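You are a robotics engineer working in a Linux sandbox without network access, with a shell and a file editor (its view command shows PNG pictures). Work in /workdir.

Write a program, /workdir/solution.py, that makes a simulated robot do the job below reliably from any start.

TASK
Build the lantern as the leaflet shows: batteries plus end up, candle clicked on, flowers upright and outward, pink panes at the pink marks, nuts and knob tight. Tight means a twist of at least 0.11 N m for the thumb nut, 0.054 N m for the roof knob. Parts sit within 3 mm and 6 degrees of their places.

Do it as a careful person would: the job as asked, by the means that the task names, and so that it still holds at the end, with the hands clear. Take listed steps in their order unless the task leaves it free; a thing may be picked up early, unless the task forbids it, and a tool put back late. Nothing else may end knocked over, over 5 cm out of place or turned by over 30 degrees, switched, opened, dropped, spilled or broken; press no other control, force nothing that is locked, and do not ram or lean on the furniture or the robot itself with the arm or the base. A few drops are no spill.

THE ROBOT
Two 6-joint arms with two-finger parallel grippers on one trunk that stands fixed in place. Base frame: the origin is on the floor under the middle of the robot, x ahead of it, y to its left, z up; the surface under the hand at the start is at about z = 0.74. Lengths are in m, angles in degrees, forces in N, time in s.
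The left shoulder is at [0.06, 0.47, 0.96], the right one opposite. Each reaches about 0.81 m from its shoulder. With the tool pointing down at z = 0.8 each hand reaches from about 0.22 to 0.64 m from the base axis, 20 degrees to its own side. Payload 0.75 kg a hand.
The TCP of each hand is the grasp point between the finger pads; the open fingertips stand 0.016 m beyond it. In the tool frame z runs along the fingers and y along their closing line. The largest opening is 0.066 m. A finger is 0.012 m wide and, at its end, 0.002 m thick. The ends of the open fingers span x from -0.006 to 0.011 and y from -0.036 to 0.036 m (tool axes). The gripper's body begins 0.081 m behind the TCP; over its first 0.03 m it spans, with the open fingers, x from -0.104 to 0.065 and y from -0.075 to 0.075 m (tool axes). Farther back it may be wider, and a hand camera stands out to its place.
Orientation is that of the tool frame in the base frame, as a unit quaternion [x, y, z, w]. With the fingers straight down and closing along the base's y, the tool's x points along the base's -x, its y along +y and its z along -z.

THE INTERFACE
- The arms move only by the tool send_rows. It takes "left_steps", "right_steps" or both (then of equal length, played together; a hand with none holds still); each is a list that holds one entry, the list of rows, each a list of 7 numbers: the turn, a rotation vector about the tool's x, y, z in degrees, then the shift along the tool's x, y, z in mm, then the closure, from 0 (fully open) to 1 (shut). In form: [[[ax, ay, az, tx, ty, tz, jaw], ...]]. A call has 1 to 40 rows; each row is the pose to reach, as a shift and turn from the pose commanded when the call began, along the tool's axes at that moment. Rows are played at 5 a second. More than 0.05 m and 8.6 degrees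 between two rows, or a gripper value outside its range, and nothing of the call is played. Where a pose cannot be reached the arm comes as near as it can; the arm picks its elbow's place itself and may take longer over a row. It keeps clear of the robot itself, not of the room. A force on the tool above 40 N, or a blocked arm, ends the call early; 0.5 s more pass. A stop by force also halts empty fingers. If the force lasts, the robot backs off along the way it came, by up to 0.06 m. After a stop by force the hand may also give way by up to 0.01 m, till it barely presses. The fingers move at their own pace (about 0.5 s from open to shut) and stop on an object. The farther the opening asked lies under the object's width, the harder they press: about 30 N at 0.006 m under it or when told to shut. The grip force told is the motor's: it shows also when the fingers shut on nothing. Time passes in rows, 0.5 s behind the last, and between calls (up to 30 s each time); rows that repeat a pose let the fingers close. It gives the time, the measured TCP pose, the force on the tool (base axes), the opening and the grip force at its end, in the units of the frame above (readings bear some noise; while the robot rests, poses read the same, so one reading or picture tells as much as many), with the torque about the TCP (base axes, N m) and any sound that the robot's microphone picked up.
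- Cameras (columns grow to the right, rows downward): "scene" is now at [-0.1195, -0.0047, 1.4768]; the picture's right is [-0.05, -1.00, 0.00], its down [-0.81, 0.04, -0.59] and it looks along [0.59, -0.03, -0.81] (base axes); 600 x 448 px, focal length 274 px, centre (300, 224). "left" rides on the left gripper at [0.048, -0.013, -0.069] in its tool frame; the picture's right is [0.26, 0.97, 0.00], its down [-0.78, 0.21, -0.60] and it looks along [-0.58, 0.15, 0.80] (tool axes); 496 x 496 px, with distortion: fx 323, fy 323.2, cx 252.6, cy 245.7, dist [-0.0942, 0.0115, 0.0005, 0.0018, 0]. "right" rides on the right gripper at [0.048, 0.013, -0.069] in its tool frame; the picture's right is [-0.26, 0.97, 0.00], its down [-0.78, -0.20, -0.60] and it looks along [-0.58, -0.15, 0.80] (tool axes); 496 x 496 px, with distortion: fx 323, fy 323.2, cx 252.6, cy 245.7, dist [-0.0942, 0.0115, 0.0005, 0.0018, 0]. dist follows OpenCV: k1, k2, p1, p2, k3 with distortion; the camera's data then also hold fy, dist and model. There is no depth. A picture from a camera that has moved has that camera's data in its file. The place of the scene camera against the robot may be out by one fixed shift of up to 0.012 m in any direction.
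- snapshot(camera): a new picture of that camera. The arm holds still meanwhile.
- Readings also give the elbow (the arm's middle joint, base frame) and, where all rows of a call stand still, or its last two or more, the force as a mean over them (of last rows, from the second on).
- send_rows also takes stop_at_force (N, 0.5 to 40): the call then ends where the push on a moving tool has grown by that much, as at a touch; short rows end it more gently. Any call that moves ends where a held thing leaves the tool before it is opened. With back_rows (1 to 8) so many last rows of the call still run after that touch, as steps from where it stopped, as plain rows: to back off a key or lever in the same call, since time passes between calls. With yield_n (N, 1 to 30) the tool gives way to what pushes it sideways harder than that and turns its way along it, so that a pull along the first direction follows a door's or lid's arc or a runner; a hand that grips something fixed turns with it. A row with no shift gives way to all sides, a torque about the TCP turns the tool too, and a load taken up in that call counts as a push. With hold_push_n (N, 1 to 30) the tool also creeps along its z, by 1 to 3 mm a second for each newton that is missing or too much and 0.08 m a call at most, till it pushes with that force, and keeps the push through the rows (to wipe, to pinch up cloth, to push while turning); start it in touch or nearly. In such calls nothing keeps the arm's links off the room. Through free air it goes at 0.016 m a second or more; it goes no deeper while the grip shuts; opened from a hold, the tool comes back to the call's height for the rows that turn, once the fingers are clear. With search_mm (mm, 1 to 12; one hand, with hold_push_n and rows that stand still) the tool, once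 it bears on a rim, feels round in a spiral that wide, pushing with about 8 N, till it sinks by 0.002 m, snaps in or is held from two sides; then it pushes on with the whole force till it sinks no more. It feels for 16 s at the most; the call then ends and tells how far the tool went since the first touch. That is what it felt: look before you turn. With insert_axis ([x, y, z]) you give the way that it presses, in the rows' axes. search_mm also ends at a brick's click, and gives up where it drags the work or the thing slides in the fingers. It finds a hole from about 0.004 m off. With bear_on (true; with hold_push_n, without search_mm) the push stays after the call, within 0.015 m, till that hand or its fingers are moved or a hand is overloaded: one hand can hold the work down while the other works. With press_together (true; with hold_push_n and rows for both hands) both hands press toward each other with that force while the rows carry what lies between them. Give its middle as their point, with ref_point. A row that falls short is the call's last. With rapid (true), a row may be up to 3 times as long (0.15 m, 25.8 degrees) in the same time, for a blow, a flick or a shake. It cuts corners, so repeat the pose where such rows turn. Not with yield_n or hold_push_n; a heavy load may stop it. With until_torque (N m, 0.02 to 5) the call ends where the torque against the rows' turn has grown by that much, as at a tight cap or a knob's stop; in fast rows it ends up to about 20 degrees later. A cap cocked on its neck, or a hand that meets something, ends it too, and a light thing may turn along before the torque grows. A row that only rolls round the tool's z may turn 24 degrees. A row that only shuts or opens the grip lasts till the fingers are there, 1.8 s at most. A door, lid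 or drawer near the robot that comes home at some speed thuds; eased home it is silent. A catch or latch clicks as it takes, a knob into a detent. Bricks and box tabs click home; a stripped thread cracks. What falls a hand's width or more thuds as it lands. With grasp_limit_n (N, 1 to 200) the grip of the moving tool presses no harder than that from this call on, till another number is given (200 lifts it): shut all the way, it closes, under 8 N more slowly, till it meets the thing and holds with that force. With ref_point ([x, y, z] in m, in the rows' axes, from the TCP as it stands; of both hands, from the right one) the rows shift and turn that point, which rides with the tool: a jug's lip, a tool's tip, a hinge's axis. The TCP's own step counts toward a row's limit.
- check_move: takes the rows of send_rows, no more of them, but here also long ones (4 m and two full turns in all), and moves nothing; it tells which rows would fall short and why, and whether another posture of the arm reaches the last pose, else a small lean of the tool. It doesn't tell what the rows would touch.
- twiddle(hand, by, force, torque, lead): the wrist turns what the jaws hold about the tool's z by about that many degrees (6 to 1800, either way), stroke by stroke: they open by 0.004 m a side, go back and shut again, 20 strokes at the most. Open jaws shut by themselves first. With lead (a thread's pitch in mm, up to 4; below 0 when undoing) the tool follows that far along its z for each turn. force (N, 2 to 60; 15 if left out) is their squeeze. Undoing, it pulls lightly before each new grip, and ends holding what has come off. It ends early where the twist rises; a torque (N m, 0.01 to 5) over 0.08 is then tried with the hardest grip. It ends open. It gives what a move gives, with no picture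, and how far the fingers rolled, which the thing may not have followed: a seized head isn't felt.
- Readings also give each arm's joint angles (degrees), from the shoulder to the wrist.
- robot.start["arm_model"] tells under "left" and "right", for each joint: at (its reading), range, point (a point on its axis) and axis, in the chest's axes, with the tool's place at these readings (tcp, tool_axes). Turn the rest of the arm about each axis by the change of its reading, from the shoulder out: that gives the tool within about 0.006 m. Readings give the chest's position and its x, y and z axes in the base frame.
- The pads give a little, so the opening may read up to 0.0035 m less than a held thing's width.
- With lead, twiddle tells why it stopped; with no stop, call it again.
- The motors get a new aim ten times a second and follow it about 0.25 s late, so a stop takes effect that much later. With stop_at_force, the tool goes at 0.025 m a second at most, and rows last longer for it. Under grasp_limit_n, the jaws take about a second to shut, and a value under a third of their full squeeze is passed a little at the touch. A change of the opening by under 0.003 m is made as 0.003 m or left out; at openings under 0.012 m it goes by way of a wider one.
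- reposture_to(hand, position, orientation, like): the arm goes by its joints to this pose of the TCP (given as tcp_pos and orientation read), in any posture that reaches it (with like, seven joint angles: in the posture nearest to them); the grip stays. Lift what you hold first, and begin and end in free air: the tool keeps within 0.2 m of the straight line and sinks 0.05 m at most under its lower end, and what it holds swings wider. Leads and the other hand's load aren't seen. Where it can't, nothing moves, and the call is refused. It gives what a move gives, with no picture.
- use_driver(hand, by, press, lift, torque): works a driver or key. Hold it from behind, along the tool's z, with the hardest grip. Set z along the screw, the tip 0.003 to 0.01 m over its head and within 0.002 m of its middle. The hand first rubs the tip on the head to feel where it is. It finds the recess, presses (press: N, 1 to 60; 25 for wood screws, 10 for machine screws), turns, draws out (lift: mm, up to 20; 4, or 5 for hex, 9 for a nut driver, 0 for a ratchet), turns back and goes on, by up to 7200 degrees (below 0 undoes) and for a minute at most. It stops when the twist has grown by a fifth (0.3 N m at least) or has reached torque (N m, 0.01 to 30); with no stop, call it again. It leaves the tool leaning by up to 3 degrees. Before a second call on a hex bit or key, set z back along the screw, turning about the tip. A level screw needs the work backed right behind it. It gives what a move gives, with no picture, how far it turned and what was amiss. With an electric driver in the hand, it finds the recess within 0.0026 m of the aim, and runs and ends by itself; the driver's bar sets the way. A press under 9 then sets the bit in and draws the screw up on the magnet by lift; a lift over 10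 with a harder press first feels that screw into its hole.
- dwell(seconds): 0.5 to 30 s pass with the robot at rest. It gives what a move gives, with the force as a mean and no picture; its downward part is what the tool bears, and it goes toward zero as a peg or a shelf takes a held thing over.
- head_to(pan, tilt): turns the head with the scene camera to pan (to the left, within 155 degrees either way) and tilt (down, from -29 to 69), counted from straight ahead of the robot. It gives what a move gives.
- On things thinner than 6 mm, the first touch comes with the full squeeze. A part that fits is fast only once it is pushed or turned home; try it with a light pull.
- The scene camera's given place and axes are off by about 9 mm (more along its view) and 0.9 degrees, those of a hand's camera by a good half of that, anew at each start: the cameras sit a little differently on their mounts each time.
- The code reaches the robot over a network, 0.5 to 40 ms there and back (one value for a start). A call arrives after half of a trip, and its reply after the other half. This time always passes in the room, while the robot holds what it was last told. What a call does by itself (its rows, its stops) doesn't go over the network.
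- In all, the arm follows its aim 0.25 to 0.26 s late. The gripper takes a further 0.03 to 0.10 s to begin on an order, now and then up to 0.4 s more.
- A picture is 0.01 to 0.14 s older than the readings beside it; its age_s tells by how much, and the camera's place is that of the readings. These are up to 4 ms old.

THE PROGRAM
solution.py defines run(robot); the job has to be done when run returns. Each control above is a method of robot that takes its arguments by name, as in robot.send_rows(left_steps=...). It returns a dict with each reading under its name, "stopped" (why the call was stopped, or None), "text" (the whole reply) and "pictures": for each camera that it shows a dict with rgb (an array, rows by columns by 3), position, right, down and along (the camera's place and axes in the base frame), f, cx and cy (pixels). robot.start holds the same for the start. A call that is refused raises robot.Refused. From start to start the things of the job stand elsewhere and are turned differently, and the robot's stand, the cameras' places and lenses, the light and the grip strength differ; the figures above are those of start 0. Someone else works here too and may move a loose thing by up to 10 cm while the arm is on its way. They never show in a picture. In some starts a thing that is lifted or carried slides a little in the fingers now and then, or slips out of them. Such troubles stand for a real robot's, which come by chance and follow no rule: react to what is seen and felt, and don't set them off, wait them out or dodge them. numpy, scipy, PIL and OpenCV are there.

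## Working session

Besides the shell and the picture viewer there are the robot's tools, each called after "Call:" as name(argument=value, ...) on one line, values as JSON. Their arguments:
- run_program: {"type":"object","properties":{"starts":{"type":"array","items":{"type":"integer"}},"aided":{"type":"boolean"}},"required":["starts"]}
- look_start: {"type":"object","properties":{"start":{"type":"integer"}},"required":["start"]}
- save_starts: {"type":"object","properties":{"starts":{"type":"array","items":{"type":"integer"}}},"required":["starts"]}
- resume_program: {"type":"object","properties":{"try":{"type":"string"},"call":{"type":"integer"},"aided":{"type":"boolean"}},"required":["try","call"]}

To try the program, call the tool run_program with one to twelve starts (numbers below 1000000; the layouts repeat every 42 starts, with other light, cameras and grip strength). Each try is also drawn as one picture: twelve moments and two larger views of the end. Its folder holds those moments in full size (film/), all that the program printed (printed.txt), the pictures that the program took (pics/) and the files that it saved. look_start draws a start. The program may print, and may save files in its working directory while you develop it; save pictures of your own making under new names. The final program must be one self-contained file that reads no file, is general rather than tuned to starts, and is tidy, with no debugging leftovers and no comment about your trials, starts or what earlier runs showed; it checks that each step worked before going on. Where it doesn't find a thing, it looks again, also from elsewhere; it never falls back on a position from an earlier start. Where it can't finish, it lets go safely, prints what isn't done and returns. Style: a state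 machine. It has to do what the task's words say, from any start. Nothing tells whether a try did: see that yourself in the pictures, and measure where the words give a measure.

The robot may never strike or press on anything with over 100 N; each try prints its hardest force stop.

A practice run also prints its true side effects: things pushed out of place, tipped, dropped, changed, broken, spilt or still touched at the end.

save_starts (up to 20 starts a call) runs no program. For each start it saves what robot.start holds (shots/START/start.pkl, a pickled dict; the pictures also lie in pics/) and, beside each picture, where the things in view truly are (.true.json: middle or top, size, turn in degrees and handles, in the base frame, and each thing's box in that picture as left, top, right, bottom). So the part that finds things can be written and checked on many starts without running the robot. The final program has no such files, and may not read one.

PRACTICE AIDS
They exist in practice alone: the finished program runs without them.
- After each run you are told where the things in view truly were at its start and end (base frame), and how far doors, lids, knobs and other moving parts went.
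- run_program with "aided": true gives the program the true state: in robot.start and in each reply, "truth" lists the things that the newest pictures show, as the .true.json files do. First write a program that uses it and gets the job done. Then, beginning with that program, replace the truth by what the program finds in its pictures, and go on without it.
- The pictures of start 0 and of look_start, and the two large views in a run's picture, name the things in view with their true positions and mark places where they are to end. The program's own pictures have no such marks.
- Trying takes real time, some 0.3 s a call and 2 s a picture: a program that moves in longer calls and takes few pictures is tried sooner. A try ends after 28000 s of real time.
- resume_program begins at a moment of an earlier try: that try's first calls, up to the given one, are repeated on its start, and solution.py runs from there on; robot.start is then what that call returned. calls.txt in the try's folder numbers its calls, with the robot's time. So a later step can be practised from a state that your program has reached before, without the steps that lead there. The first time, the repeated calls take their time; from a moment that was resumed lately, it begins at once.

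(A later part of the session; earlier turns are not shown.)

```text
truly, at the end (base frame, m): corner post middle [0.423, -0.082, 0.827], turned 75.0 degrees; corner post middle [0.449, 0.016, 0.827], turned 165.0 degrees; corner post middle [0.546, -0.011, 0.827], turned -15.0 degrees; corner post middle [0.519, -0.107, 0.827], turned -105.0 degrees; pink flower pane middle [0.435, -0.032, 0.829], turned -105.0 degrees; blue flower pane middle [0.497, 0.002, 0.829], turned 164.0 degrees; blue flower pane middle [0.471, -0.094, 0.829], turned -15.0 degrees; top frame middle [0.484, -0.046, 0.89], turned -105.0 degrees; lantern roof middle [0.485, -0.046, 0.914], turned 141.0 degrees; thumb nut middle [0.52, -0.107, 0.899], turned -173.0 degrees; thumb nut middle [0.545, -0.01, 0.899], turned 137.0 degrees; thumb nut middle [0.449, 0.015, 0.899], turned -85.0 degrees; thumb nut middle [0.423, -0.081, 0.899], turned -38.0 degrees; roof knob middle [0.485, -0.046, 0.942], turned -110.0 degrees
en [ -54. -379.    9.] [('knob', 65, 92, 2, 0), ('knob', 67, 94, 2, 1), (' nut', 28, 100, 0, 0), ('knob', 27, 82, 1, 179)]
[2148] plan roof knob
  chain 1.83 place right 6.4
[2148] pick roof knob
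  before grasp 0.51 127 [ 0.31  0.73  0.38 -0.    0.51  0.01]
  approach miss [-0.6   0.65 -0.75]
  gap 24.8 of 25.4
  in hand [0.38] [-0.6   0.03 -0.58 -0.13 -0.97  0.23]  [{'r': 64, 'b': 62}] [-45.1    3.97 -14.39]
[2159] plan roof knob
  chain 0.63 place right 6.4
[2159] place roof knob
  in hand [0.41 0.62] [-0.07  0.19 -0.68  0.11 -0.03 -0.15]  [{'r': None, 'b': None}, {'r': 68, 'b': 76}] [-45.04   4.   -14.4 ]
  hover miss [ 0.54 -0.5   0.14] [-0.38  0.03  0.  ]
  entered [ 0.32  1.42 -0.19]
  entered [-0.71  0.13 -0.51]
  entered [ 0.38  0.23 -0.51]
  entered [-0.4  -0.67 -0.21]
  lift test 2.46 2.33
[2191] verify roof knob
  seat (array([0.63, 0.49]), array([ 0.44,  0.13,  6.69, -0.31, -0.11,  0.  ]))
  seated [ 0.44  0.13  6.69 -0.31 -0.11  0.  ] base [-44.41   3.88 -14.27]
[2193] screw roof knob
  stroke right 472.5 135.0 40.0
  height 6.29 creep [-0.7   0.71] pull [1.89 0.05] aside [-0.14  0.56] [-45.2    4.7  -14.43]
  height 5.34 creep [0.76 0.08] pull [2.58 0.52] aside [-0.1  1.4] [-45.31   4.85 -14.46]
  height 4.53 creep [-0.08 -0.15] pull [3.77 1.13] aside [-0.23  0.95] [-45.46   4.45 -14.33]
  height 3.31 creep [0.07 0.16] pull [4.75 1.42] aside [-0.64  1.27] [-45.07   5.04 -14.67]
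  height 2.73 creep [0.41 0.2 ] pull [5.39 1.66] aside [-0.3   1.25] [-44.97   5.11 -14.6 ]
  height 2.0 creep [ 0.08 -0.69] pull [6.19 2.53] aside [-0.25  0.88] [-45.07   4.54 -14.36]
  height 1.17 creep [-0.29  0.55] pull [7.18 2.41] aside [0.17 1.06] [-44.64   5.28 -14.61]
  height 0.53 creep [0.6  0.55] pull [7.45 2.29] aside [-0.08  0.55] [-44.65   5.33 -14.52]
  twist [ 0.   -0.04 -0.03 -0.06 -0.03 -0.06 -0.03  0.    0.01 -0.   -0.01] idle [ 0.02 -0.05 -0.01  0.02 -0.01] height 0.68 [-44.77   5.15 -14.48]
  twist [ 0.   -0.04 -0.05  0.02 -0.07 -0.05 -0.02  0.01  0.05  0.12  0.08] idle [ 0.02 -0.05 -0.01  0.02 -0.01] height 0.71 [-44.84   5.04 -14.45]
  twist [0.   0.08 0.19 0.17 0.18 0.19 0.15 0.2  0.15 0.21 0.18] idle [ 0.02 -0.05 -0.01  0.02 -0.01] height 0.62 [-44.93   4.99 -14.55]
  twist [0.   0.   0.13 0.12 0.12 0.09 0.2  0.21 0.23 0.16 0.21] idle [ 0.02 -0.05 -0.01  0.02 -0.01] height 0.69 [-45.01   4.87 -14.58]
[2379] advance roof knob
[2379] choose 
  time 8191 cpu 192
[2379] finish 
The lantern is built.
calls 2383 time 8197 cpu 193 MB 211 goals left 0

start 107: the program ran to its end; ended at 3043 s after 1695 calls; force stops 0; side effects: none; picture: runs/044_start107/film.png
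truly, at the start (base frame, m): battery holder middle [0.355, -0.15, 0.774], turned -90.0 degrees; battery middle [0.557, 0.208, 0.765], turned -124.0 degrees; battery middle [0.217, 0.136, 0.765], turned -110.0 degrees; corner post middle [0.495, 0.15, 0.811], turned -90.0 degrees; corner post middle [0.495, 0.21, 0.811], turned -90.0 degrees; corner post middle [0.495, 0.27, 0.811], turned -90.0 degrees; corner post middle [0.495, 0.33, 0.811], turned -90.0 degrees; pink flower pane middle [0.503, -0.18, 0.807], turned -90.0 degrees; blue flower pane middle [0.503, -0.31, 0.807], turned -90.0 degrees; pink flower pane middle [0.433, -0.18, 0.807], turned -90.0 degrees; blue flower pane middle [0.433, -0.31, 0.807], turned -90.0 degrees; top frame middle [0.34, 0.3, 0.768], turned -90.0 degrees; lantern roof middle [0.587, 0.311, 0.77], turned -93.0 degrees; candle middle [0.37, -0.286, 0.778], turned -103.0 degrees; thumb nut middle [0.254, -0.106, 0.757], turned -77.0 degrees; thumb nut middle [0.23, -0.26, 0.757], turned -160.0 degrees
truly, at the end (base frame, m): corner post middle [0.375, -0.043, 0.827], turned -93.0 degrees; corner post middle [0.381, 0.058, 0.827], turned -4.0 degrees; pink flower pane middle [0.377, 0.008, 0.829], turned -93.0 degrees; top frame middle [0.428, 0.005, 0.89], turned 177.0 degrees; lantern roof middle [0.429, 0.004, 0.914], turned 86.0 degrees; thumb nut middle [0.481, 0.052, 0.899], turned -86.0 degrees; thumb nut middle [0.476, -0.048, 0.899], turned 159.0 degrees; thumb nut middle [0.381, 0.058, 0.899], turned 104.0 degrees; thumb nut middle [0.376, -0.042, 0.899], turned 55.0 degrees; roof knob middle [0.429, 0.004, 0.942], turned 97.0 degrees
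, ('knob', 64, 92, 2, 2), (' nut', 32, 98, 1, 0), ('knob', 29, 87, 1, 179)]
[1450] plan roof knob
  chain 1.92 place right 6.4
[1450] pick roof knob
  before grasp 0.63 121 [-0.12  0.55  0.02  0.16  0.73  0.01]
  approach miss [-1.69  0.1  -0.4 ]
  gap 24.5 of 25.4
  in hand [0.73] [-0.16  0.16  0.22  0.67 -0.08  0.77] wide [{'r': None, 'b': None}] [-1.42  4.67 -2.62]
[1461] plan roof knob
  chain 0.6 place right 6.4
[1461] place roof knob
  in hand [0.75 0.68] [ 0.97 -0.14 -1.65 -0.89  0.07 -1.05] wide [{'r': 88, 'b': 86}, {'r': None, 'b': 63}] [-1.31  4.45 -2.61]
  hover miss [ 0.2   0.45 -0.81] [0.45 1.22 0.  ]
  entered [ 1.02  0.56 -0.68]
  entered [ 0.34 -0.26 -0.95]
  entered [-0.16  0.16 -0.55]
  entered [-0.31  0.1  -0.48]
  lift test 3.3 2.93
[1491] verify roof knob
  seat (array([0.7, 0.7]), array([-0.05,  0.07,  6.8 ,  0.46, -1.15, -0.  ]))
  seated [-0.05  0.07  6.8   0.46 -1.15 -0.  ] base [-0.95  4.21 -3.01]
[1493] screw roof knob
  stroke left 375.0 127.5 30.0
  height 6.63 creep [-0.34 -0.06] pull [0.24 0.04] aside [1.45 0.2 ] [-1.42  4.66 -2.58]
  height 5.89 creep [-0.12  0.47] pull [ 0.3  -0.29] aside [2.61 0.31] [-1.4   4.44 -2.7 ]
  height 5.11 creep [0.06 0.16] pull [ 0.22 -0.37] aside [2.73 0.11] [-1.37  4.49 -2.65]
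  height 4.39 creep [ 0.17 -0.01] pull [ 0.08 -0.33] aside [2.9  0.11] [-1.49  4.42 -2.76]
  height 3.52 creep [0.33 0.44] pull [-0.16 -0.6 ] aside [2.65 0.21] [-1.51  4.6  -2.72]
  height 2.69 creep [-0.22  0.18] pull [ 0.02 -0.67] aside [2.78 0.27] [-1.62  4.71 -2.66]
  height 1.9 creep [-0.36 -0.39] pull [ 0.27 -0.33] aside [ 2.19 -0.11] [-1.54  4.74 -2.63]
  height 1.13 creep [0.1  0.43] pull [ 0.18 -0.62] aside [2.23 0.03] [-1.54  4.88 -2.65]
  height 0.73 creep [-0.32 -0.37] pull [ 0.38 -0.3 ] aside [2.41 0.55] [-1.8   4.64 -2.76]
  height 0.75 creep [ 0.21 -0.11] pull [ 0.2  -0.22] aside [2.49 0.67] [-1.58  4.89 -2.59]
  height 0.66 creep [-0.09  0.72] pull [ 0.27 -0.76] aside [2.47 0.09] [-1.77  4.98 -2.59]
  height 0.61 creep [ 0.04 -0.35] pull [ 0.22 -0.45] aside [2.95 0.17] [-1.75  4.74 -2.71]
  twist [ 0.    0.02  0.06 -0.01  0.02  0.06  0.14  0.23  0.27  0.19  0.16] idle [ 0.   -0.06 -0.03 -0.02  0.01] height 0.59 [-1.66  5.53 -2.97]
  twist [0.   0.04 0.06 0.13 0.18 0.14 0.15 0.16 0.15 0.23 0.27] idle [ 0.   -0.06 -0.03 -0.02  0.01] height 0.5 [-1.59  4.68 -3.06]
[1691] advance roof knob
[1691] choose 
  time 6107 cpu 158
[1691] finish 
The lantern is built.
calls 1695 time 6112 cpu 159 MB 201 goals left 0
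```

```bash
cd /workdir/runs; for d in 044_start*; do echo "== $d"; grep -n -i -E "trouble|force stop|stopped|not done|lantern is" $d/printed.txt | head -20; done
```

```text
== 044_start101
103:Trouble: the battery does not go in
125:Trouble: the battery does not go in
149:Trouble: the battery does not go in
171:Trouble: the battery does not go in
393:Trouble: the arm does not reach
400:Trouble: the arm does not reach
407:Trouble: the arm does not reach
486:   !! call 860 stopped: stopped in row 4 (right hand): the force on the tool passed its limit at 40 N (the readings are from after the stop); the commanded pose is now the measured one
487:Trouble: the right arm was stopped: stopped in row 4 (right hand): the force on the tool passed its limit at 40 N (the readings are from after the stop); the commanded pose is now the measured one
578:Trouble: the top frame does not go in
645:Trouble: the thumb nut is not where it was
700:Trouble: the thumb nut is not where it was
847:The lantern is built.
== 044_start107
589:The lantern is built.
== 044_start110
454:   !! call 1035 stopped: stopped in row 19 (right hand): the held thing left the tool; the commanded pose is now the measured one
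455:Trouble: the turning hand was stopped
604:The lantern is built.
== 044_start114
130:Trouble: found no battery
285:Trouble: the corner post is not where it was
325:Trouble: the corner post is not where it was
720:The lantern is built.
== 044_start119
321:   !! call 512 stopped: stopped in row 3 (right hand): the force on the tool passed its limit at 40 N (the readings are from after the stop); the commanded pose is now the measured one
322:Trouble: the right arm was stopped: stopped in row 3 (right hand): the force on the tool passed its limit at 40 N (the readings are from after the stop); the commanded pose is now the measured one
607:The lantern is built.
== 044_start122
252:Trouble: the corner post is not where it was
647:The lantern is built.
== 044_start123
629:The lantern is built.
== 044_start86
65:Trouble: the battery is not where it was
174:Trouble: the corner post is not where it was
233:Trouble: found no corner post
387:Trouble: the corner post does not go in
440:Trouble: the corner post does not go in
487:Trouble: the corner post slipped out of the fingers
493:Trouble: the corner post is not seated
734:Trouble: the thumb nut is not where it was
853:Trouble: the thumb nut is not where it was
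956:The lantern is built.
== 044_start89
630:The lantern is built.
== 044_start92
569:Trouble: the roof is not where it was
645:The lantern is built.
== 044_start96
524:Trouble: the thumb nut is not where it was
706:The lantern is built.
== 044_start98
339:Trouble: the arm does not reach
346:Trouble: the arm does not reach
353:Trouble: the arm does not reach
431:   !! call 757 stopped: stopped in row 4 (right hand): the force on the tool passed its limit at 40 N (the readings are from after the stop); the commanded pose is now the measured one
432:Trouble: the right arm was stopped: stopped in row 4 (right hand): the force on the tool passed its limit at 40 N (the readings are from after the stop); the commanded pose is now the measured one
539:Trouble: the turning hand missed its grip
541:   !! call 1057 stopped: stopped in row 1 (left hand): the held thing left the tool; the commanded pose is now the measured one
649:Trouble: the thumb nut is not where it was
760:The lantern is built.
```

```bash
cd /workdir; ls runs | tail -30; ls runs/044_start86 | head -40
```

```text
038_start1
038_start22
038_start7
039_start22
040_start7
041_start7
042_start24
042_start3
042_start31
042_start5
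043_start45
043_start47
043_start51
043_start54
043_start73
043_start75
043_start82
043_start83
044_start101
044_start107
044_start110
044_start114
044_start119
044_start122
044_start123
044_start86
044_start89
044_start92
044_start96
044_start98
calls.txt
ck1015.pkl
ck1026.pkl
ck1034.pkl
ck1043.pkl
ck1071.pkl
ck1073.pkl
ck1082.pkl
ck109.pkl
ck1092.pkl
ck111.pkl
ck1117.pkl
ck1119.pkl
ck1128.pkl
ck1137.pkl
ck1161.pkl
ck1163.pkl
ck1171.pkl
ck1181.pkl
ck1196.pkl
ck1198.pkl
ck1206.pkl
ck1214.pkl
ck122.pkl
ck1220.pkl
ck1230.pkl
ck1249.pkl
ck1251.pkl
ck1433.pkl
ck1441.pkl
ck1451.pkl
ck1472.pkl
ck1474.pkl
ck1656.pkl
ck1665.pkl
ck1674.pkl
ck1692.pkl
ck1694.pkl
ck1811.pkl
ck1819.pkl
```

```bash
cd /workdir/src; wc -l *; cat s80_job.py
```

```text
      0 __pycache__
    154 s00_head.py
     98 s10_kinematics.py
    142 s20_shape.py
    282 s25_parts.py
    262 s30_vision.py
    215 s50_arm.py
    169 s55_cell.py
    189 s57_eyes.py
    258 s58_find.py
    361 s60_plan.py
    388 s70_skills.py
    258 s80_job.py
   2776 total
from s70_skills import *


# ---------------------------------------------------------------- the job, as a state machine

def leaflet_steps(cell):
    """The goals in the leaflet's order; of like parts, those farthest from the robot come first."""
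    base, (holder,), (frame,), (roof,) = cell.base, cell.loose(HOLDER), cell.loose(FRAME), cell.loose(ROOF)
    sides = [pose(R=rot_z(k * np.pi / 2)) @ pose((-50, 0, DECK)) for k in range(4)]
    return ([Goal(HOLDER, base, pose((0, 0, POCKET)), 6)]
            + [Goal(BATTERY, holder, pose((0, y, 9.4)), 36.4, drops=(24,)) for y in (-BORE, BORE)]
            + [Goal(CANDLE, holder, pose((0, 0, 9.3)), 36.5, hover=26)]
            + [Goal(POST, base, pose((x, y, POCKET)), ROD_TOP - POCKET) for x, y in RODS]
            + [Goal(PANES[k % 2], base, sides[k], 114, drops=(24, 36, 48), hover=24) for k in (2, 1, 3, 0)]
            + [Goal(FRAME, base, pose((0, 0, POCKET + 120)), 17)]
            + [Goal(NUT, base, pose((x, y, POCKET + 126)), 11.2, drops=(7,), play=11) for x, y in RODS]
            + [Goal(ROOF, frame, pose((0, 0, 0.4)), 5.6)]
            + [Goal(KNOB, roof, pose((0, 0, 46.4)), 7.6, drops=(6.4,), play=11)])


class Builder:
    """Each state is a method that does one step, checks it, and returns the next state; a Trouble leads to recover."""

    def __init__(self, robot):
        self.cell = Cell(robot)
        self.eyes, self.planner = Eyes(self.cell), Planner(self.cell)
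        self.finder, self.skills = Finder(self.cell, self.eyes), Skills(self.cell, self.eyes, self.planner)
        self.goals = leaflet_steps(self.cell)
        self.part = self.move = self.last_seen = None
        self.pictures, self.passed_over = [], []
        self.troubles = self.regrips = 0
        self.ready = self.trusted = False

    def run(self, state):
        while state:
            note(f"[{self.cell.robot.n}]", state.__name__, self.part.kind.name if self.part else "")
            try:
                state = state()
            except Exception as trouble:
                if not isinstance(trouble, Trouble): import traceback; traceback.print_exc(file=sys.stdout)
                self.troubles += 1
                print(f"Trouble: {trouble}")
                state = None if state == self.give_up else self.recover if self.troubles < 10 else self.give_up
        print("Not done: " + ", ".join(goal.kind.name for goal in self.goals) if self.goals else "The lantern is built.")

    @property
    def goal(self):
        return self.goals[0]

    def locate_kit(self):
        """With the arms out of the way, the scene camera shows where the kit and the leaflet are."""
        cell = self.cell
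        for arm in cell.arms:
            arm.repose(cell.rest_posture(arm))
        for pan, tilt in ((0, 48), (-12, 55), (12, 42), (0, 62)):
            cell.arms[0].call("head_to", pan=pan, tilt=tilt)
            picture = cell.snapshot("scene")
            kit, found = find_kit(picture)
            if found:
                cell.lay_out(kit, find_leaflet(picture))
                return self.calibrate
        print("The kit is not to be seen.")
        return self.give_up

    def calibrate(self):
        """Each hand's camera looks at the base from several sides, which tells where that arm truly is."""
        cell, eyes, target = self.cell, self.eyes, np.array([-30, 0, 30.0])
        cell.expect_anything(True)
        for arm in cell.arms:
            cell.park(arm.partner)
            lines = []
            for elevation in (70, 50, 40, 60, 75, 45, 65):
                picture = eyes.looks[arm.hand] < 3 and eyes.watch(arm, target, eyes.base_marks(), elevation, lines[-2:], distances=(280, 320))
                if picture:
                    note("  cal", arm.hand, {k: v and int(100 * v) for k, v in picture.shares.items()})
                    lines.append(target - picture.camera[:3, 3])
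                    self.pictures += [picture.cut()] if eyes.looks[arm.hand] else []
            if eyes.looks[arm.hand] < 3:
                raise Trouble(f"the {arm.hand} camera does not make out the base")
        self.ready = True
        return self.search

    def search(self):
        """Looks for all parts whose place is unknown."""
        cell = self.cell
        self.finish()
        cell.expect_anything(True)
        self.finder.search(cell.lost(), self.last_seen, self.pictures)
        cell.expect_anything(False)
        self.pictures, self.last_seen = [], None
        return self.choose

    def candidates(self):
        """The parts that would do for the next goal and whose place is known; one that is stuck in the seat must go first."""
        parts = [part for part in self.cell.loose(self.goal.kind) if part.pose is not None and self.goal.part in (None, part)]
        return [part for part in parts if self.over_seat(part.pose[:3, 3], 8)] or parts

    def choose(self):
        """Picks out the part for the next goal: the easiest to take, unless that one has given trouble."""
        if not self.goals:
            return self.finish
        parts = self.candidates()
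        if not parts:
            raise Trouble(f"found no {self.goal.kind.name}")
        self.part = min(parts, key=lambda part: 4 * self.passed_over.count(part) + self.planner.effort(part)) if parts[1:] else parts[0]
        return self.plan if self.cell.holder(self.part) else self.inspect

    def inspect(self):
        before = self.part.middle
        pictures = self.finder.inspect(self.part)
        if self.part.pose is None:
            self.pictures, self.last_seen = pictures, before
            raise Trouble(f"the {self.part.kind.name} is not where it was")
        self.trusted = self.trusted and length(self.part.middle - before) < 2.5
        return self.plan

    def plan(self):
        """Decides on the next move, or on errands that must come first."""
        part, goal = self.part, self.goal
        self.regrips += 1
        if self.regrips > 12:
            self.regrips = 0
            raise Trouble(f"gets no fit grip on the {part.kind.name}")
        if isinstance(goal, Errand):
            name, self.move = self.planner.errand_step(goal)
            return getattr(self, name)
        if part.kind in (HOLDER, BATTERY, CANDLE) and not self.cell.holder(part) and goal.detours < 3:
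            self.goals[:0] = self.planner.errands(part)
            if self.goal is not goal:
                note("  errands", [errand.kind.name for errand in self.goals[:self.goals.index(goal)]])
                goal.detours += 1
                return self.choose
        name, self.move = self.planner.first_step(part, goal, self.lift())
        note("  chain", self.planner.chain[0], self.planner.chain[1][0], self.move.arm.hand if name != "hand_over" else "", goal.drop)
        return getattr(self, name)

    def over_seat(self, point, within):
        return isinstance(self.goal, Goal) and length((point - self.goal.pose[:3, 3])[:2]) < within

    def lift(self):
        """How far the part has to rise to be free; one that is stuck in its seat has farther to go."""
        point = self.part.pose[:3, 3]
        return max(30.0, self.goal.pose[2, 3] + self.goal.depth + 10 - point[2]) if self.over_seat(point, 10) else 30.0

    def pick(self):
        self.planner.failed.append(self.move)
        self.trusted = not self.skills.pick(self.part, self.move, self.lift() + 2, self.trusted)
        self.planner.failed.pop()
        return self.inspect if self.trusted else self.plan

    def hand_over(self):
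        self.skills.hand_over(self.part, *self.move)
        return self.plan

    def set_down(self):
        self.skills.set_down(self.move)
        if isinstance(self.goal, Errand):
            self.goal.done = True
        return self.inspect

    def place(self):
        self.planner.failed.append(self.move)
        self.goal.tried = True
        self.skills.place(self.part, self.goal, self.move)
        if self.part.kind is CANDLE and not self.skills.click(self.move.arm):
            raise Trouble("the candle does not click on")
        self.skills.release(self.move)
        return self.verify

    def verify(self):
        """Checks that the part is in its seat, or on its thread."""
        part, goal = self.part, self.goal
        threaded = part.kind in (NUT, KNOB)
        part.pose = self.finder.check_seat(part, goal, 6.0 * threaded)
        if part.pose is None:
            self.last_seen = goal.pose[:3, 3]
            raise Trouble(f"the {part.kind.name} is not in its place")
        miss = offset(part.pose, goal.pose)
        note("  seated", show(miss), "base", show(offset(self.cell.base.pose, np.eye(4)))[[0, 1, 5]])
        if length(miss[:2]) > 2.6 or miss[2] > (8.5 if threaded else 3.0) or length(miss[3:]) > (12 if threaded else 5) * DEG:
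            raise Trouble(f"the {part.kind.name} is not seated")
        part.pose, part.built = nudged(goal.pose, miss * (1, 1, threaded, 0, 0, 1)), goal.parent.kind is not STAND
        return self.screw if threaded else self.advance

    def screw(self):
        """Tightens the nut or knob; a lantern that stands too far off for good strokes is first drawn nearer."""
        cell, goal = self.cell, self.goal
        stroke, astray = self.planner.stroke(self.part, goal.pose[:3, 3]), offset(cell.base.pose, pose(cell.home))
        cramped = not stroke or stroke.angle < 55 * DEG
        if goal.kind is NUT and goal.detours < 2 and (cramped or length(astray[:2]) > 22 or abs(astray[5]) > 14 * DEG):
            goal.detours += 1
            cell.home = self.planner.nearer_home() if cramped else cell.home
            return self.slide
        if not stroke:
            raise Trouble(f"found no way to turn the {self.part.kind.name}")
        self.skills.screw(self.part, goal, stroke)
        return self.advance

    def slide(self):
        frame = next(part for part in self.cell.parts if part.kind is FRAME)
        for _, _, stance in self.planner.takes(frame, 0.0)[:1]:
            self.skills.slide(stance, self.cell.home)
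        return self.screw

    def advance(self):
        self.goals.pop(0)
        self.part, self.passed_over, self.planner.failed, self.troubles, self.regrips = None, [], [], 0, 0
        return self.choose

    def recover(self):
        """Frees the hands, and goes on from what they hold and what is known."""
        cell, part, fell_in = self.cell, self.part, False
        for arm in cell.arms:
            if arm.held and arm.empty:
                self.last_seen = apply(arm.tool @ arm.grip, arm.held.kind.middle)
                fell_in = self.over_seat(self.last_seen, 25)
                arm.held.pose = None
                arm.held = None
            if arm.way_out:
                arm.relax()
                self.skills.withdraw(arm)
        if not self.ready:
            return self.calibrate if cell.leaflet else self.locate_kit
        if not self.goals:
            return self.finish
        if self.eyes.base_lost:
            self.finder.watch(60 * UP, ring(0, 0, DECK, 130, 16), 70, [], distances=(300,))
        if cell.holder(part):
            self.skills.feel(cell.holder(part))
            return self.plan
        if part and part.built:
            part.built = False
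            return self.verify
        self.passed_over.append(part)
        tried = isinstance(self.goal, Goal) and self.goal.tried
        if part and part.pose is None and (fell_in or (tried and self.troubles % 3 == 2)):
            return self.verify
        return self.search if self.last_seen is not None or not self.candidates() else self.choose

    def give_up(self):
        """Puts down what is held, if there is a safe place for it, and clears the hands."""
        for arm in self.cell.arms:
            if arm.held and arm.empty:
                arm.held = None
            self.skills.withdraw(arm)
        for arm in self.cell.arms:
            if arm.held:
                self.skills.set_down(self.planner.put_away(arm))
        return self.finish

    def finish(self):
        for arm in sorted(self.cell.arms, key=lambda arm: -self.cell.room(arm, arm.q[None], 100.0)[0]):
            self.cell.park(arm)


def run(robot):
    builder = Builder(robot)
    builder.run(builder.locate_kit)wc: __pycache__: Is a directory
```

```bash
cd /workdir/src; cat s70_skills.py
```

```text
from s60_plan import *


# ---------------------------------------------------------------- handling parts

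def swept(arm, opening, tools):
    """The room that an arm needs along some poses of its tool, as things."""
    forearms = arm.cal.forearm(arm.cal.joints(np.array(tools)[::2]))
    return [(gripper_shape(arm.hand, opening), T) for T in tools] + [(FOREARM_SHAPE, T) for T in forearms]


class Skills:
    """Picking, passing on and putting down parts, each checked by the readings and the cameras."""

    def __init__(self, cell, eyes, planner):
        self.cell, self.eyes, self.planner = cell, eyes, planner

    def reach_for(self, stance):
        """Brings the open hand to where it waits in front of a part."""
        self.cell.open_hand(stance.arm, stance.opening)
        self.cell.go(stance.arm, stance.arm.cal.joints(shifted(stance.tool, 45 * stance.way)))

    def approach(self, stance, tool):
        """Brings the open hand from where it waits round the part."""
        arm, near = stance.arm, shifted(tool, 14 * stance.way)
        arm.way_out = stance.opening, 45 * stance.way
        if arm.glide(near, 6.0, free=True):
            raise Trouble("the hand was stopped on its way to a part")
        tool_aim = shifted(tool, arm.settle(near, PAD, 1.5, 3.0, 2) * 0.5)
        arm.glide(tool_aim, 3.0)
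        for _ in range(3):
            miss = arm.miss(tool, PAD)
            if length(miss) < 2:
                break
            tool_aim = shifted(tool_aim, -0.7 * np.clip(miss, -4, 4))
            arm.glide(tool_aim, 3.0)
        note("  approach miss", arm.miss(tool, PAD))

    def grasp(self, part, stance, T):
        """Shuts the hand on a part that is at T."""
        arm = stance.arm
        arm.shut()
        note("  gap", arm.gap, "of", stance.width)
        if not -5 < arm.gap - stance.width < 2 or arm.gap < 0.3:
            raise Trouble(f"missed the {part.kind.name}")
        grip, nominal = inverse(arm.tool) @ T, inverse(stance.tool) @ stance.part_pose
        pinch = apply(inverse(nominal), PAD)
        R = turn_onto(grip[:3, :3] @ nominal[1, :3], np.array([0, 1.0, 0])) @ grip[:3, :3]
        arm.held, arm.width, arm.grip = part, stance.width, pose(apply(grip, pinch) * (1, 0, 1) - R @ pinch, R)
        arm.way_out = stance.opening, 32 * UP

    def withdraw(self, arm):
        """Takes a hand out of a tight place, opened first unless it holds a part."""
        if arm.way_out:
            (opening, shift), arm.way_out = arm.way_out, None
            if not arm.held:
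                arm.open_to(opening)
            arm.glide(shifted(arm.cal.tool(arm.aim), shift), 5.5, free=True, partly=True)

    def feel(self, arm, pictures=()):
        """Finds how the held part sits in the fingers, by the hand's own camera and any other pictures; returns all these."""
        pictures = [self.eyes.look(arm), *[p for p in pictures if p]]
        prior = arm.tool @ arm.grip
        J = lever(prior[:3, 3] - apply(arm.tool, PAD)) @ turned(arm.tool[:3, :3])
        best = None
        for slide, swing, keep in ((2, 4, 3), (6, 12, 8)):
            if not best or min([best.share, *best.shares]) < 0.48:
                match = self.eyes.measure(arm.held, pictures, prior, J @ spread((slide, 0.6, slide), (1.5, swing, 1.5)) @ J.T, keep)
                best = match if not best or match.share > best.share + 0.04 else best
        note("  in hand", best.shares, show(np.linalg.solve(J, offset(best.pose, prior))), "wide" * (best is match and slide > 2), [{k[0]: v and int(100 * v) for k, v in p.shares.items()} for p in pictures], show(offset(self.cell.base.pose, np.eye(4)))[[0, 1, 5]])
        if best.share > 0.35:
            arm.grip = inverse(arm.tool) @ best.pose
        return pictures

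    def pick(self, part, stance, lift, trusted):
        """Takes a part and lifts it straight up; unless its place is trusted, the hand's camera must see it there first."""
        arm = stance.arm
        self.reach_for(stance)
        match = self.eyes.measure(part, [self.eyes.look(arm)], part.pose, spread((1.5, 1.5, 0.5), (1, 1, 1.5)))
        note("  before grasp", match.share, match.count, show(offset(match.pose, part.pose)))
        if match.share < 0.35 and not trusted:
            return False
        moved = match.pose @ inverse(part.pose) if match.share > 0.45 else np.eye(4)
        part.pose = moved @ part.pose
        self.approach(stance, moved @ stance.tool)
        self.grasp(part, stance, moved @ stance.part_pose)
        arm.way_out = stance.opening, lift * UP
        self.withdraw(arm)
        self.feel(arm)
        return True

    def hand_over(self, part, q, stance):
        cell, taker = self.cell, stance.arm
        giver = taker.partner
        cell.park(taker)
        cell.go(giver, q)
        grip = inverse(stance.part_pose) @ stance.tool
        taker.open_to(stance.opening)
        cell.go(taker, taker.cal.joints(giver.tool @ giver.grip @ grip @ pose((0, 0, -50))))
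        self.feel(giver, [self.eyes.look(taker)])
        self.approach(stance, giver.tool @ giver.grip @ grip)
        self.grasp(part, stance, giver.tool @ giver.grip)
        giver.held, giver.way_out, taker.way_out = None, (giver.width + 12, -50 * giver.tool[:3, 2]), None
        self.withdraw(giver)
        self.feel(taker, [self.eyes.look(giver)])

    def set_down(self, stance):
        """Stands the held part on a free place."""
        arm, T = stance.arm, stance.part_pose
        self.cell.go(arm, arm.cal.joints(shifted(stance.tool, 30 * UP)))
        self.feel(arm)
        arm.way_out = stance.opening, 32 * UP
        self.align(arm, T, np.zeros(3), [6])
        arm.glide(shifted(T, -4 * UP) @ inverse(arm.grip), 2.0)
        self.release(stance).pose = T

    def present(self, goal, stance, above):
        """Brings the held part over its seat and the other camera beside it; returns that camera's picture, or None."""
        cell, arm = self.cell, stance.arm
        top = goal.drop + goal.rise
        cell.go(arm, arm.cal.joints(above(top)))
        mouth = goal.pose[:3, 3] + goal.depth * UP
        marks = apply(shifted(goal.pose, goal.depth * UP), np.vstack([goal.kind.foot, goal.kind.foot + 14 * UP]))
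        if goal.parent.kind is not STAND:
            marks = np.vstack([marks, self.eyes.base_marks()])
        way = [above(h) for h in np.linspace(top, goal.drop - 4, 4)]
        way.append(shifted(way[-1], 45 * stance.way))
        postures, reserved = arm.cal.joints(np.array(way)), swept(arm, stance.opening, way)
        side = self.eyes.watch(arm.partner, mouth - 0.2 * (mouth[2] - 60) * UP, marks, 30,
                               [(mouth - arm.cal.camera(arm.q)[:3, 3]) * (1, 1, 0)], [arm.held], reserved=reserved)
        if side and arm.reaches(postures):
            return side
        cell.park(arm.partner)
        return None

    def seek(self, arm, target, point, aside, sunk=3.0, weights=np.diag([1, 1, 0])):
        """Lowers a point of the held part into the mouth that it has reached at target(0), dragging it over the rim if need be."""
        for drag in range(4):
            arm.glide(shifted(target(aside), -(sunk + 3) * UP) @ inverse(arm.grip), 1.0 if drag else 2.0)
            miss = apply(arm.tool @ arm.grip, point) - apply(target(0 * aside), point)
            note("  entered", miss)
            if miss[2] < -sunk:
                return aside
            miss = weights @ miss
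            aside = aside - unit(miss) * (length(miss) + 1.0 + 0.4 * drag)
        return None

    def align(self, arm, T, point, heights):
        """Comes down over the pose T by stages, centring a point of the held part; returns the correction needed."""
        aside = np.zeros(3)
        for h in heights:
            tool = shifted(T, h * UP) @ inverse(arm.grip)
            arm.glide(shifted(tool, 0.5 * aside), 3.0, free=not aside.any())
            aside = arm.settle(tool, apply(arm.grip, point), 0.8 if h == heights[-1] else 1.3, 3.0, correction=0.5 * aside) * (1, 1, 0)
            note("  hover miss", arm.miss(tool, apply(arm.grip, point)), aside)
        return aside

    def enter(self, arm, goal, mouth):
        aside = self.align(arm, mouth, np.zeros(3), [4])
        return self.seek(arm, lambda d: shifted(mouth, d), np.zeros(3), aside, min(3.0, goal.depth / 2, goal.depth - goal.drop)) is not None

    def enter_grooves(self, arm, mouth, side, span):
        """A pane goes in with one corner first, is pushed to the bottom of that groove, and then gets the other corner in."""
        first, second = np.array([0, -side * span / 2, 0]), np.array([0, side * span / 2, 0])
        normal, along = mouth[:3, 0], side * mouth[:3, 1]
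        weights = np.outer(normal, normal) + 0.3 * np.outer(along, along)
        leaning = shifted(mouth @ about(first, rot_x(side * 6 * DEG)), 1.5 * along)
        aside = self.align(arm, leaning, first, [16, 4])
        aside = self.seek(arm, lambda d: shifted(leaning, d), first, aside, 3.0, weights)
        if aside is None:
            return False
        arm.glide(shifted(leaning, aside - 4 * along - 6 * UP) @ inverse(arm.grip), 1.5)
        level = shifted(mouth @ about(second, rot_x(side * 2 * DEG)), aside - 2 * along)

        def swung(d):
            return shifted(level @ about(first, rot_z(-side * (d @ normal) / span)), (d @ along) * along)

        return self.seek(arm, swung, second, np.zeros(3), 3.0, weights) is not None

    def enter_thread(self, arm, goal, mouth, cameras):
        """The knob hardly sinks as it catches its thread, but from then on the roof comes along when it is lifted a little."""
        self.enter(arm, goal, mouth)
        arm.relax()
        roof, down, start = goal.parent, arm.cal.tool(arm.aim), arm.tool[2, 3]

        def height():
            return self.eyes.measure(roof, [self.eyes.look(a) for a in cameras], roof.pose, spread((1, 1, 2.5), 1.5)).pose[2, 3]

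        before = height()
        for rise in np.arange(2, 12, 1.5):
            if arm.tool[2, 3] - start < 2.2:
                arm.glide(shifted(down, rise * UP), 1.5)
        note("  lift test", arm.tool[2, 3] - start, height() - before)
        caught = height() - before > 1.0
        arm.glide(shifted(down, -3 * UP), 1.5)
        return caught

    def lower(self, arm, above, start, end):
        """Takes the held part down its seat by stages; returns whether it came to the end without sticking."""
        for h in np.linspace(start, end - 4, int((start - end + 4) / 18) + 2)[1:] if start > end - 4 else ():
            arm.glide(above(h), 5.0)
            miss = arm.miss(above(max(h, end)), arm.grip[:3, 3])
            note("  down", h, miss)
            if miss[2] > (3.2 if h < 0 and arm.held.kind is not CANDLE else 6):
                return False
        return True

    def place(self, part, goal, stance):
        """Brings the held part into its seat, as deep as the fingers may go."""
        eyes, arm = self.eyes, stance.arm
        variant = inverse(shifted(goal.pose, goal.drop * UP)) @ stance.part_pose

        def above(h):
            return shifted(goal.pose @ variant, h * UP) @ inverse(arm.grip)

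        side = self.present(goal, stance, above)
        for attempt in range(4):
            pictures = self.feel(arm, [side])
            if eyes.base_lost:
                raise Trouble("the base is not where it was")
            if goal.parent.kind is STAND:
                goal.parent.pose = eyes.measure(goal.parent, pictures, goal.parent.pose, spread((1.2, 1.2, 0.5), 0.3)).pose
                note("  stand", show(offset(goal.parent.pose, np.eye(4))))
            arm.way_out = stance.opening, (goal.rise + 6) * UP
            mouth = above(goal.depth) @ arm.grip
            if goal.kind is KNOB:
                entered = self.enter_thread(arm, goal, mouth, [arm.partner, arm] if side else [arm])
            elif goal.kind in PANES:
                entered = self.enter_grooves(arm, mouth, (-1) ** attempt, 70 if goal.parent.kind is STAND else 87)
            else:
                entered = self.enter(arm, goal, mouth)
            eyes.disturb(1.0)
            if entered and goal.kind in PANES:
                arm.glide(above(goal.depth - 14), 2.0)
                self.feel(arm, [side and eyes.look(arm.partner)])
                entered = apply(arm.tool @ arm.grip, goal.kind.foot)[:, 2].max() < mouth[2, 3] - 4
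            if entered and self.lower(arm, above, goal.depth - 6, goal.drop):
                break
            arm.glide(above(goal.drop + goal.rise - 2), 4.0)
            arm.way_out = None
            side = side and eyes.look(arm.partner)
        else:
            raise Trouble(f"the {part.kind.name} does not go in")
        eyes.disturb()

    def click(self, arm):
        """Presses the held part straight down, harder and harder, until it is heard to snap home."""
        arm.heard = ""
        point, q = (arm.tool @ arm.grip)[:3, 3], arm.q.copy()
        arm.aim = q
        for force in (8, 14, 20, 25, 30, 35, 40):
            arm.play([q] * 2, strain=arm.strain(point, force))
            note("  press", force, (arm.tool @ arm.grip)[:3, 3] - point, arm.force)
            if "snap" in arm.heard:
                break
        self.eyes.disturb(3.0)
        return "snap" in arm.heard

    def release(self, stance):
        """Lets go of the held part where it is, and returns it."""
        arm, part = stance.arm, stance.arm.held
        arm.relax()
        part.pose, arm.held, arm.way_out = arm.tool @ arm.grip, None, (stance.opening, 45 * stance.way)
        self.withdraw(arm)
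        return part

    def slide(self, stance, home):
        """Draws the lantern over the mat to a place, by a grip on its frame."""
        arm, eyes, before = stance.arm, self.eyes, self.cell.base.pose
        self.reach_for(stance)
        eyes.look(arm)
        self.approach(stance, self.cell.base.pose @ inverse(before) @ stance.tool)
        arm.shut()
        held = inverse(arm.tool) @ self.cell.base.pose
        arm.glide(pose(home) @ inverse(held), 3.0, partly=True)
        arm.relax()
        eyes.move_base(offset(arm.tool @ held, self.cell.base.pose)[[0, 1, 5]])
        eyes.disturb(4.0)
        self.withdraw(arm)
        eyes.look(arm)
        note("  slid", home, show(offset(self.cell.base.pose, np.eye(4)))[[0, 1, 5]])

    def gauge(self, part, goal, arms):
        """Finds a nut or knob on its thread; returns how high it stands over its seat."""
        self.eyes.disturb(1.5)
        pictures = [self.eyes.look(arm) for arm in arms]
        prior = pose(np.r_[goal.pose[:2, 3], part.pose[2, 3]])
        match = self.eyes.measure(part, pictures, prior, spread((1.0, 1.0, 1.5), 1))
        if match.share < 0.3:
            raise Trouble(f"the {part.kind.name} is not to be seen on its thread")
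        part.pose = pose(match.pose[:3, 3])
        return part.pose[2, 3] - goal.pose[2, 3]

    def swing(self, arm, postures, press=0.0):
        """Turns the hand through postures, pressing down with a force."""
        if arm.play(postures, strain=arm.strain(apply(arm.tool, PAD), press)):
            raise Trouble("the turning hand was stopped")

    def regrip(self, stroke, centre, start, end, force):
        """Swings the open hand back from one share of the stroke to another and grips with the force.

        Returns how far the open hand came to rest beside its aim.
        """
        arm = stroke.arm
        arm.open_to(stroke.width + 11)
        self.swing(arm, stroke.postures(centre + 0.5 * UP, start, end))
        miss = arm.miss(stroke.tools(centre, start, end)[-1], PAD) * (1, 1, 0)
        if force:
            arm.shut(force)
            if abs(arm.gap - stroke.width) > 4:
                raise Trouble("the turning hand missed its grip")
        return miss

    def run_down(self, part, goal, stroke, cameras):
        """Turns a nut or knob with a light grip until it is just over its seat; long strokes on a seated one would drag the lantern.

        The swinging hand also makes the lantern creep, so it pulls against the creep that has been seen, and toward home.
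        """
        arm, heights = stroke.arm, [self.gauge(part, goal, cameras)]
        aside, pull, turn = np.zeros(3), np.zeros(3), 150 * DEG
        while heights[-1] > 0.6 and (len(heights) < 4 or heights[-4] - heights[-1] > 0.25):
            strokes = min(turn, (heights[-1] - 0.3) / THREAD_PITCH * 2 * np.pi) / stroke.angle
            count, centre = int(strokes + 0.8) or 1, part.pose[:3, 3]
            start = max(0.0, 1 - strokes / count)
            for _ in range(count):
                aside = at_most(aside - 0.5 * (self.regrip(stroke, centre + aside, 1, start, 12) + aside), 4)
                self.swing(arm, stroke.postures(centre + pull + 0.5 * UP, start, 1, 1.5))
            arm.open_to(stroke.width + 11)
            heights.append(self.gauge(part, goal, cameras))
            creep, homeward = ((v * (1, 1, 0)) for v in (part.pose[:3, 3] - centre, self.cell.home - self.cell.base.pose[:3, 3]))
            pull = at_most(0.9 * pull - 0.7 * creep + at_most(0.2 * (homeward - at_most(homeward, 5)), 1.5), 8)
            turn = (300 if length(creep) < 3 else 150) * DEG
            note("  height", heights[-1], "creep", creep[:2], "pull", pull[:2], "aside", aside[:2], show(offset(self.cell.base.pose, np.eye(4)))[[0, 1, 5]])
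        if heights[-1] > 1.5:
            raise Trouble(f"the {part.kind.name} does not run down its thread")

    def twists(self, stroke, centre, shares, press=0.0):
        """Turns on step by step; returns the twist after each, as the mean of what the last joint and the whole arm feel."""
        arm, found = stroke.arm, []
        for start, end in zip(shares, shares[1:]):
            if not found or (found[-1] < 0.4 and min(([0] + found)[-3:]) < 0.23):
                self.swing(arm, stroke.postures(centre, start, end)[1:], press)
                about_axis = arm.torque + np.cross(arm.tool[:3, 3] - centre, arm.force) / 1000
                found.append((arm.torque @ arm.tool[:3, 2] / arm.tool[2, 2] + about_axis[2]) / 2)
        if press:
            self.swing(arm, [arm.aim])
        return np.array(found), shares[len(found)]

    def tighten(self, part, goal, stroke, cameras):
        """Turns with the hardest grip, in small steps, until the twist has been well over what is needed.

        The roof lies loose in the frame, so the knob is pressed down to keep the roof from turning along.
        """
        needed, press = (0.054, 13.0) if part.kind is KNOB else (0.11, 0.0)
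        arm, peaks = stroke.arm, []
        shares = 0.5 + np.arange(-5, 6) * min(0.1, 4.4 * DEG / stroke.angle)
        self.regrip(stroke, part.pose[:3, 3], 1, shares[0], 0)
        idle, share = self.twists(stroke, part.pose[:3, 3], shares[::2])
        while len(peaks) < 12 and not (len(peaks) > 1 and min(peaks[-2:]) > needed + 0.03):
            self.regrip(stroke, part.pose[:3, 3], share, shares[0], 200)
            twists, share = self.twists(stroke, part.pose[:3, 3], shares, press)
            twists = np.r_[0, twists - np.median(idle)]
            peaks.append(np.minimum(twists[1:], twists[:-1]).max())
            arm.open_to(stroke.width + 11)
            height = self.gauge(part, goal, cameras)
            note("  twist", twists, "idle", idle, "height", height, show(offset(self.cell.base.pose, np.eye(4)))[[0, 1, 5]])
        if max(peaks) < needed or height > 1.5:
            raise Trouble(f"the {part.kind.name} does not get tight")

    def screw(self, part, goal, stroke):
        """Runs a nut or knob down its thread and tightens it, while the other hand's camera watches."""
        cell, arm, centre = self.cell, stroke.arm, part.pose[:3, 3]
        note("  stroke", arm.hand, stroke.first / DEG, stroke.angle / DEG, angle_between(stroke.grip[:3, 2], -UP) / DEG)
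        tool = stroke.tools(centre)[-1]
        cell.open_hand(arm, stroke.width + 11)
        cell.go(arm, arm.cal.joints(shifted(tool, 14 * UP - 12 * tool[:3, 2])))
        marks = np.vstack([apply(part.pose, ring(0, 0, 6, 11, 8)), self.eyes.base_marks()])
        side = self.eyes.watch(arm.partner, centre - 30 * UP, marks, 15, seen_through=[part], reserved=swept(arm, 40, stroke.tools(centre)[::2]))
        if not side or not arm.reaches(stroke.postures(centre, 1, 0)):
            cell.park(arm.partner)
            side = None
        cameras = [arm.partner, arm] if side else [arm]
        self.gauge(part, goal, cameras)
        arm.way_out = stroke.width + 11, 26 * UP
        arm.glide(stroke.tools(part.pose[:3, 3])[-1], 3.0, free=True)
        self.run_down(part, goal, stroke, cameras)
        self.tighten(part, goal, stroke, cameras)
        self.withdraw(arm)
```

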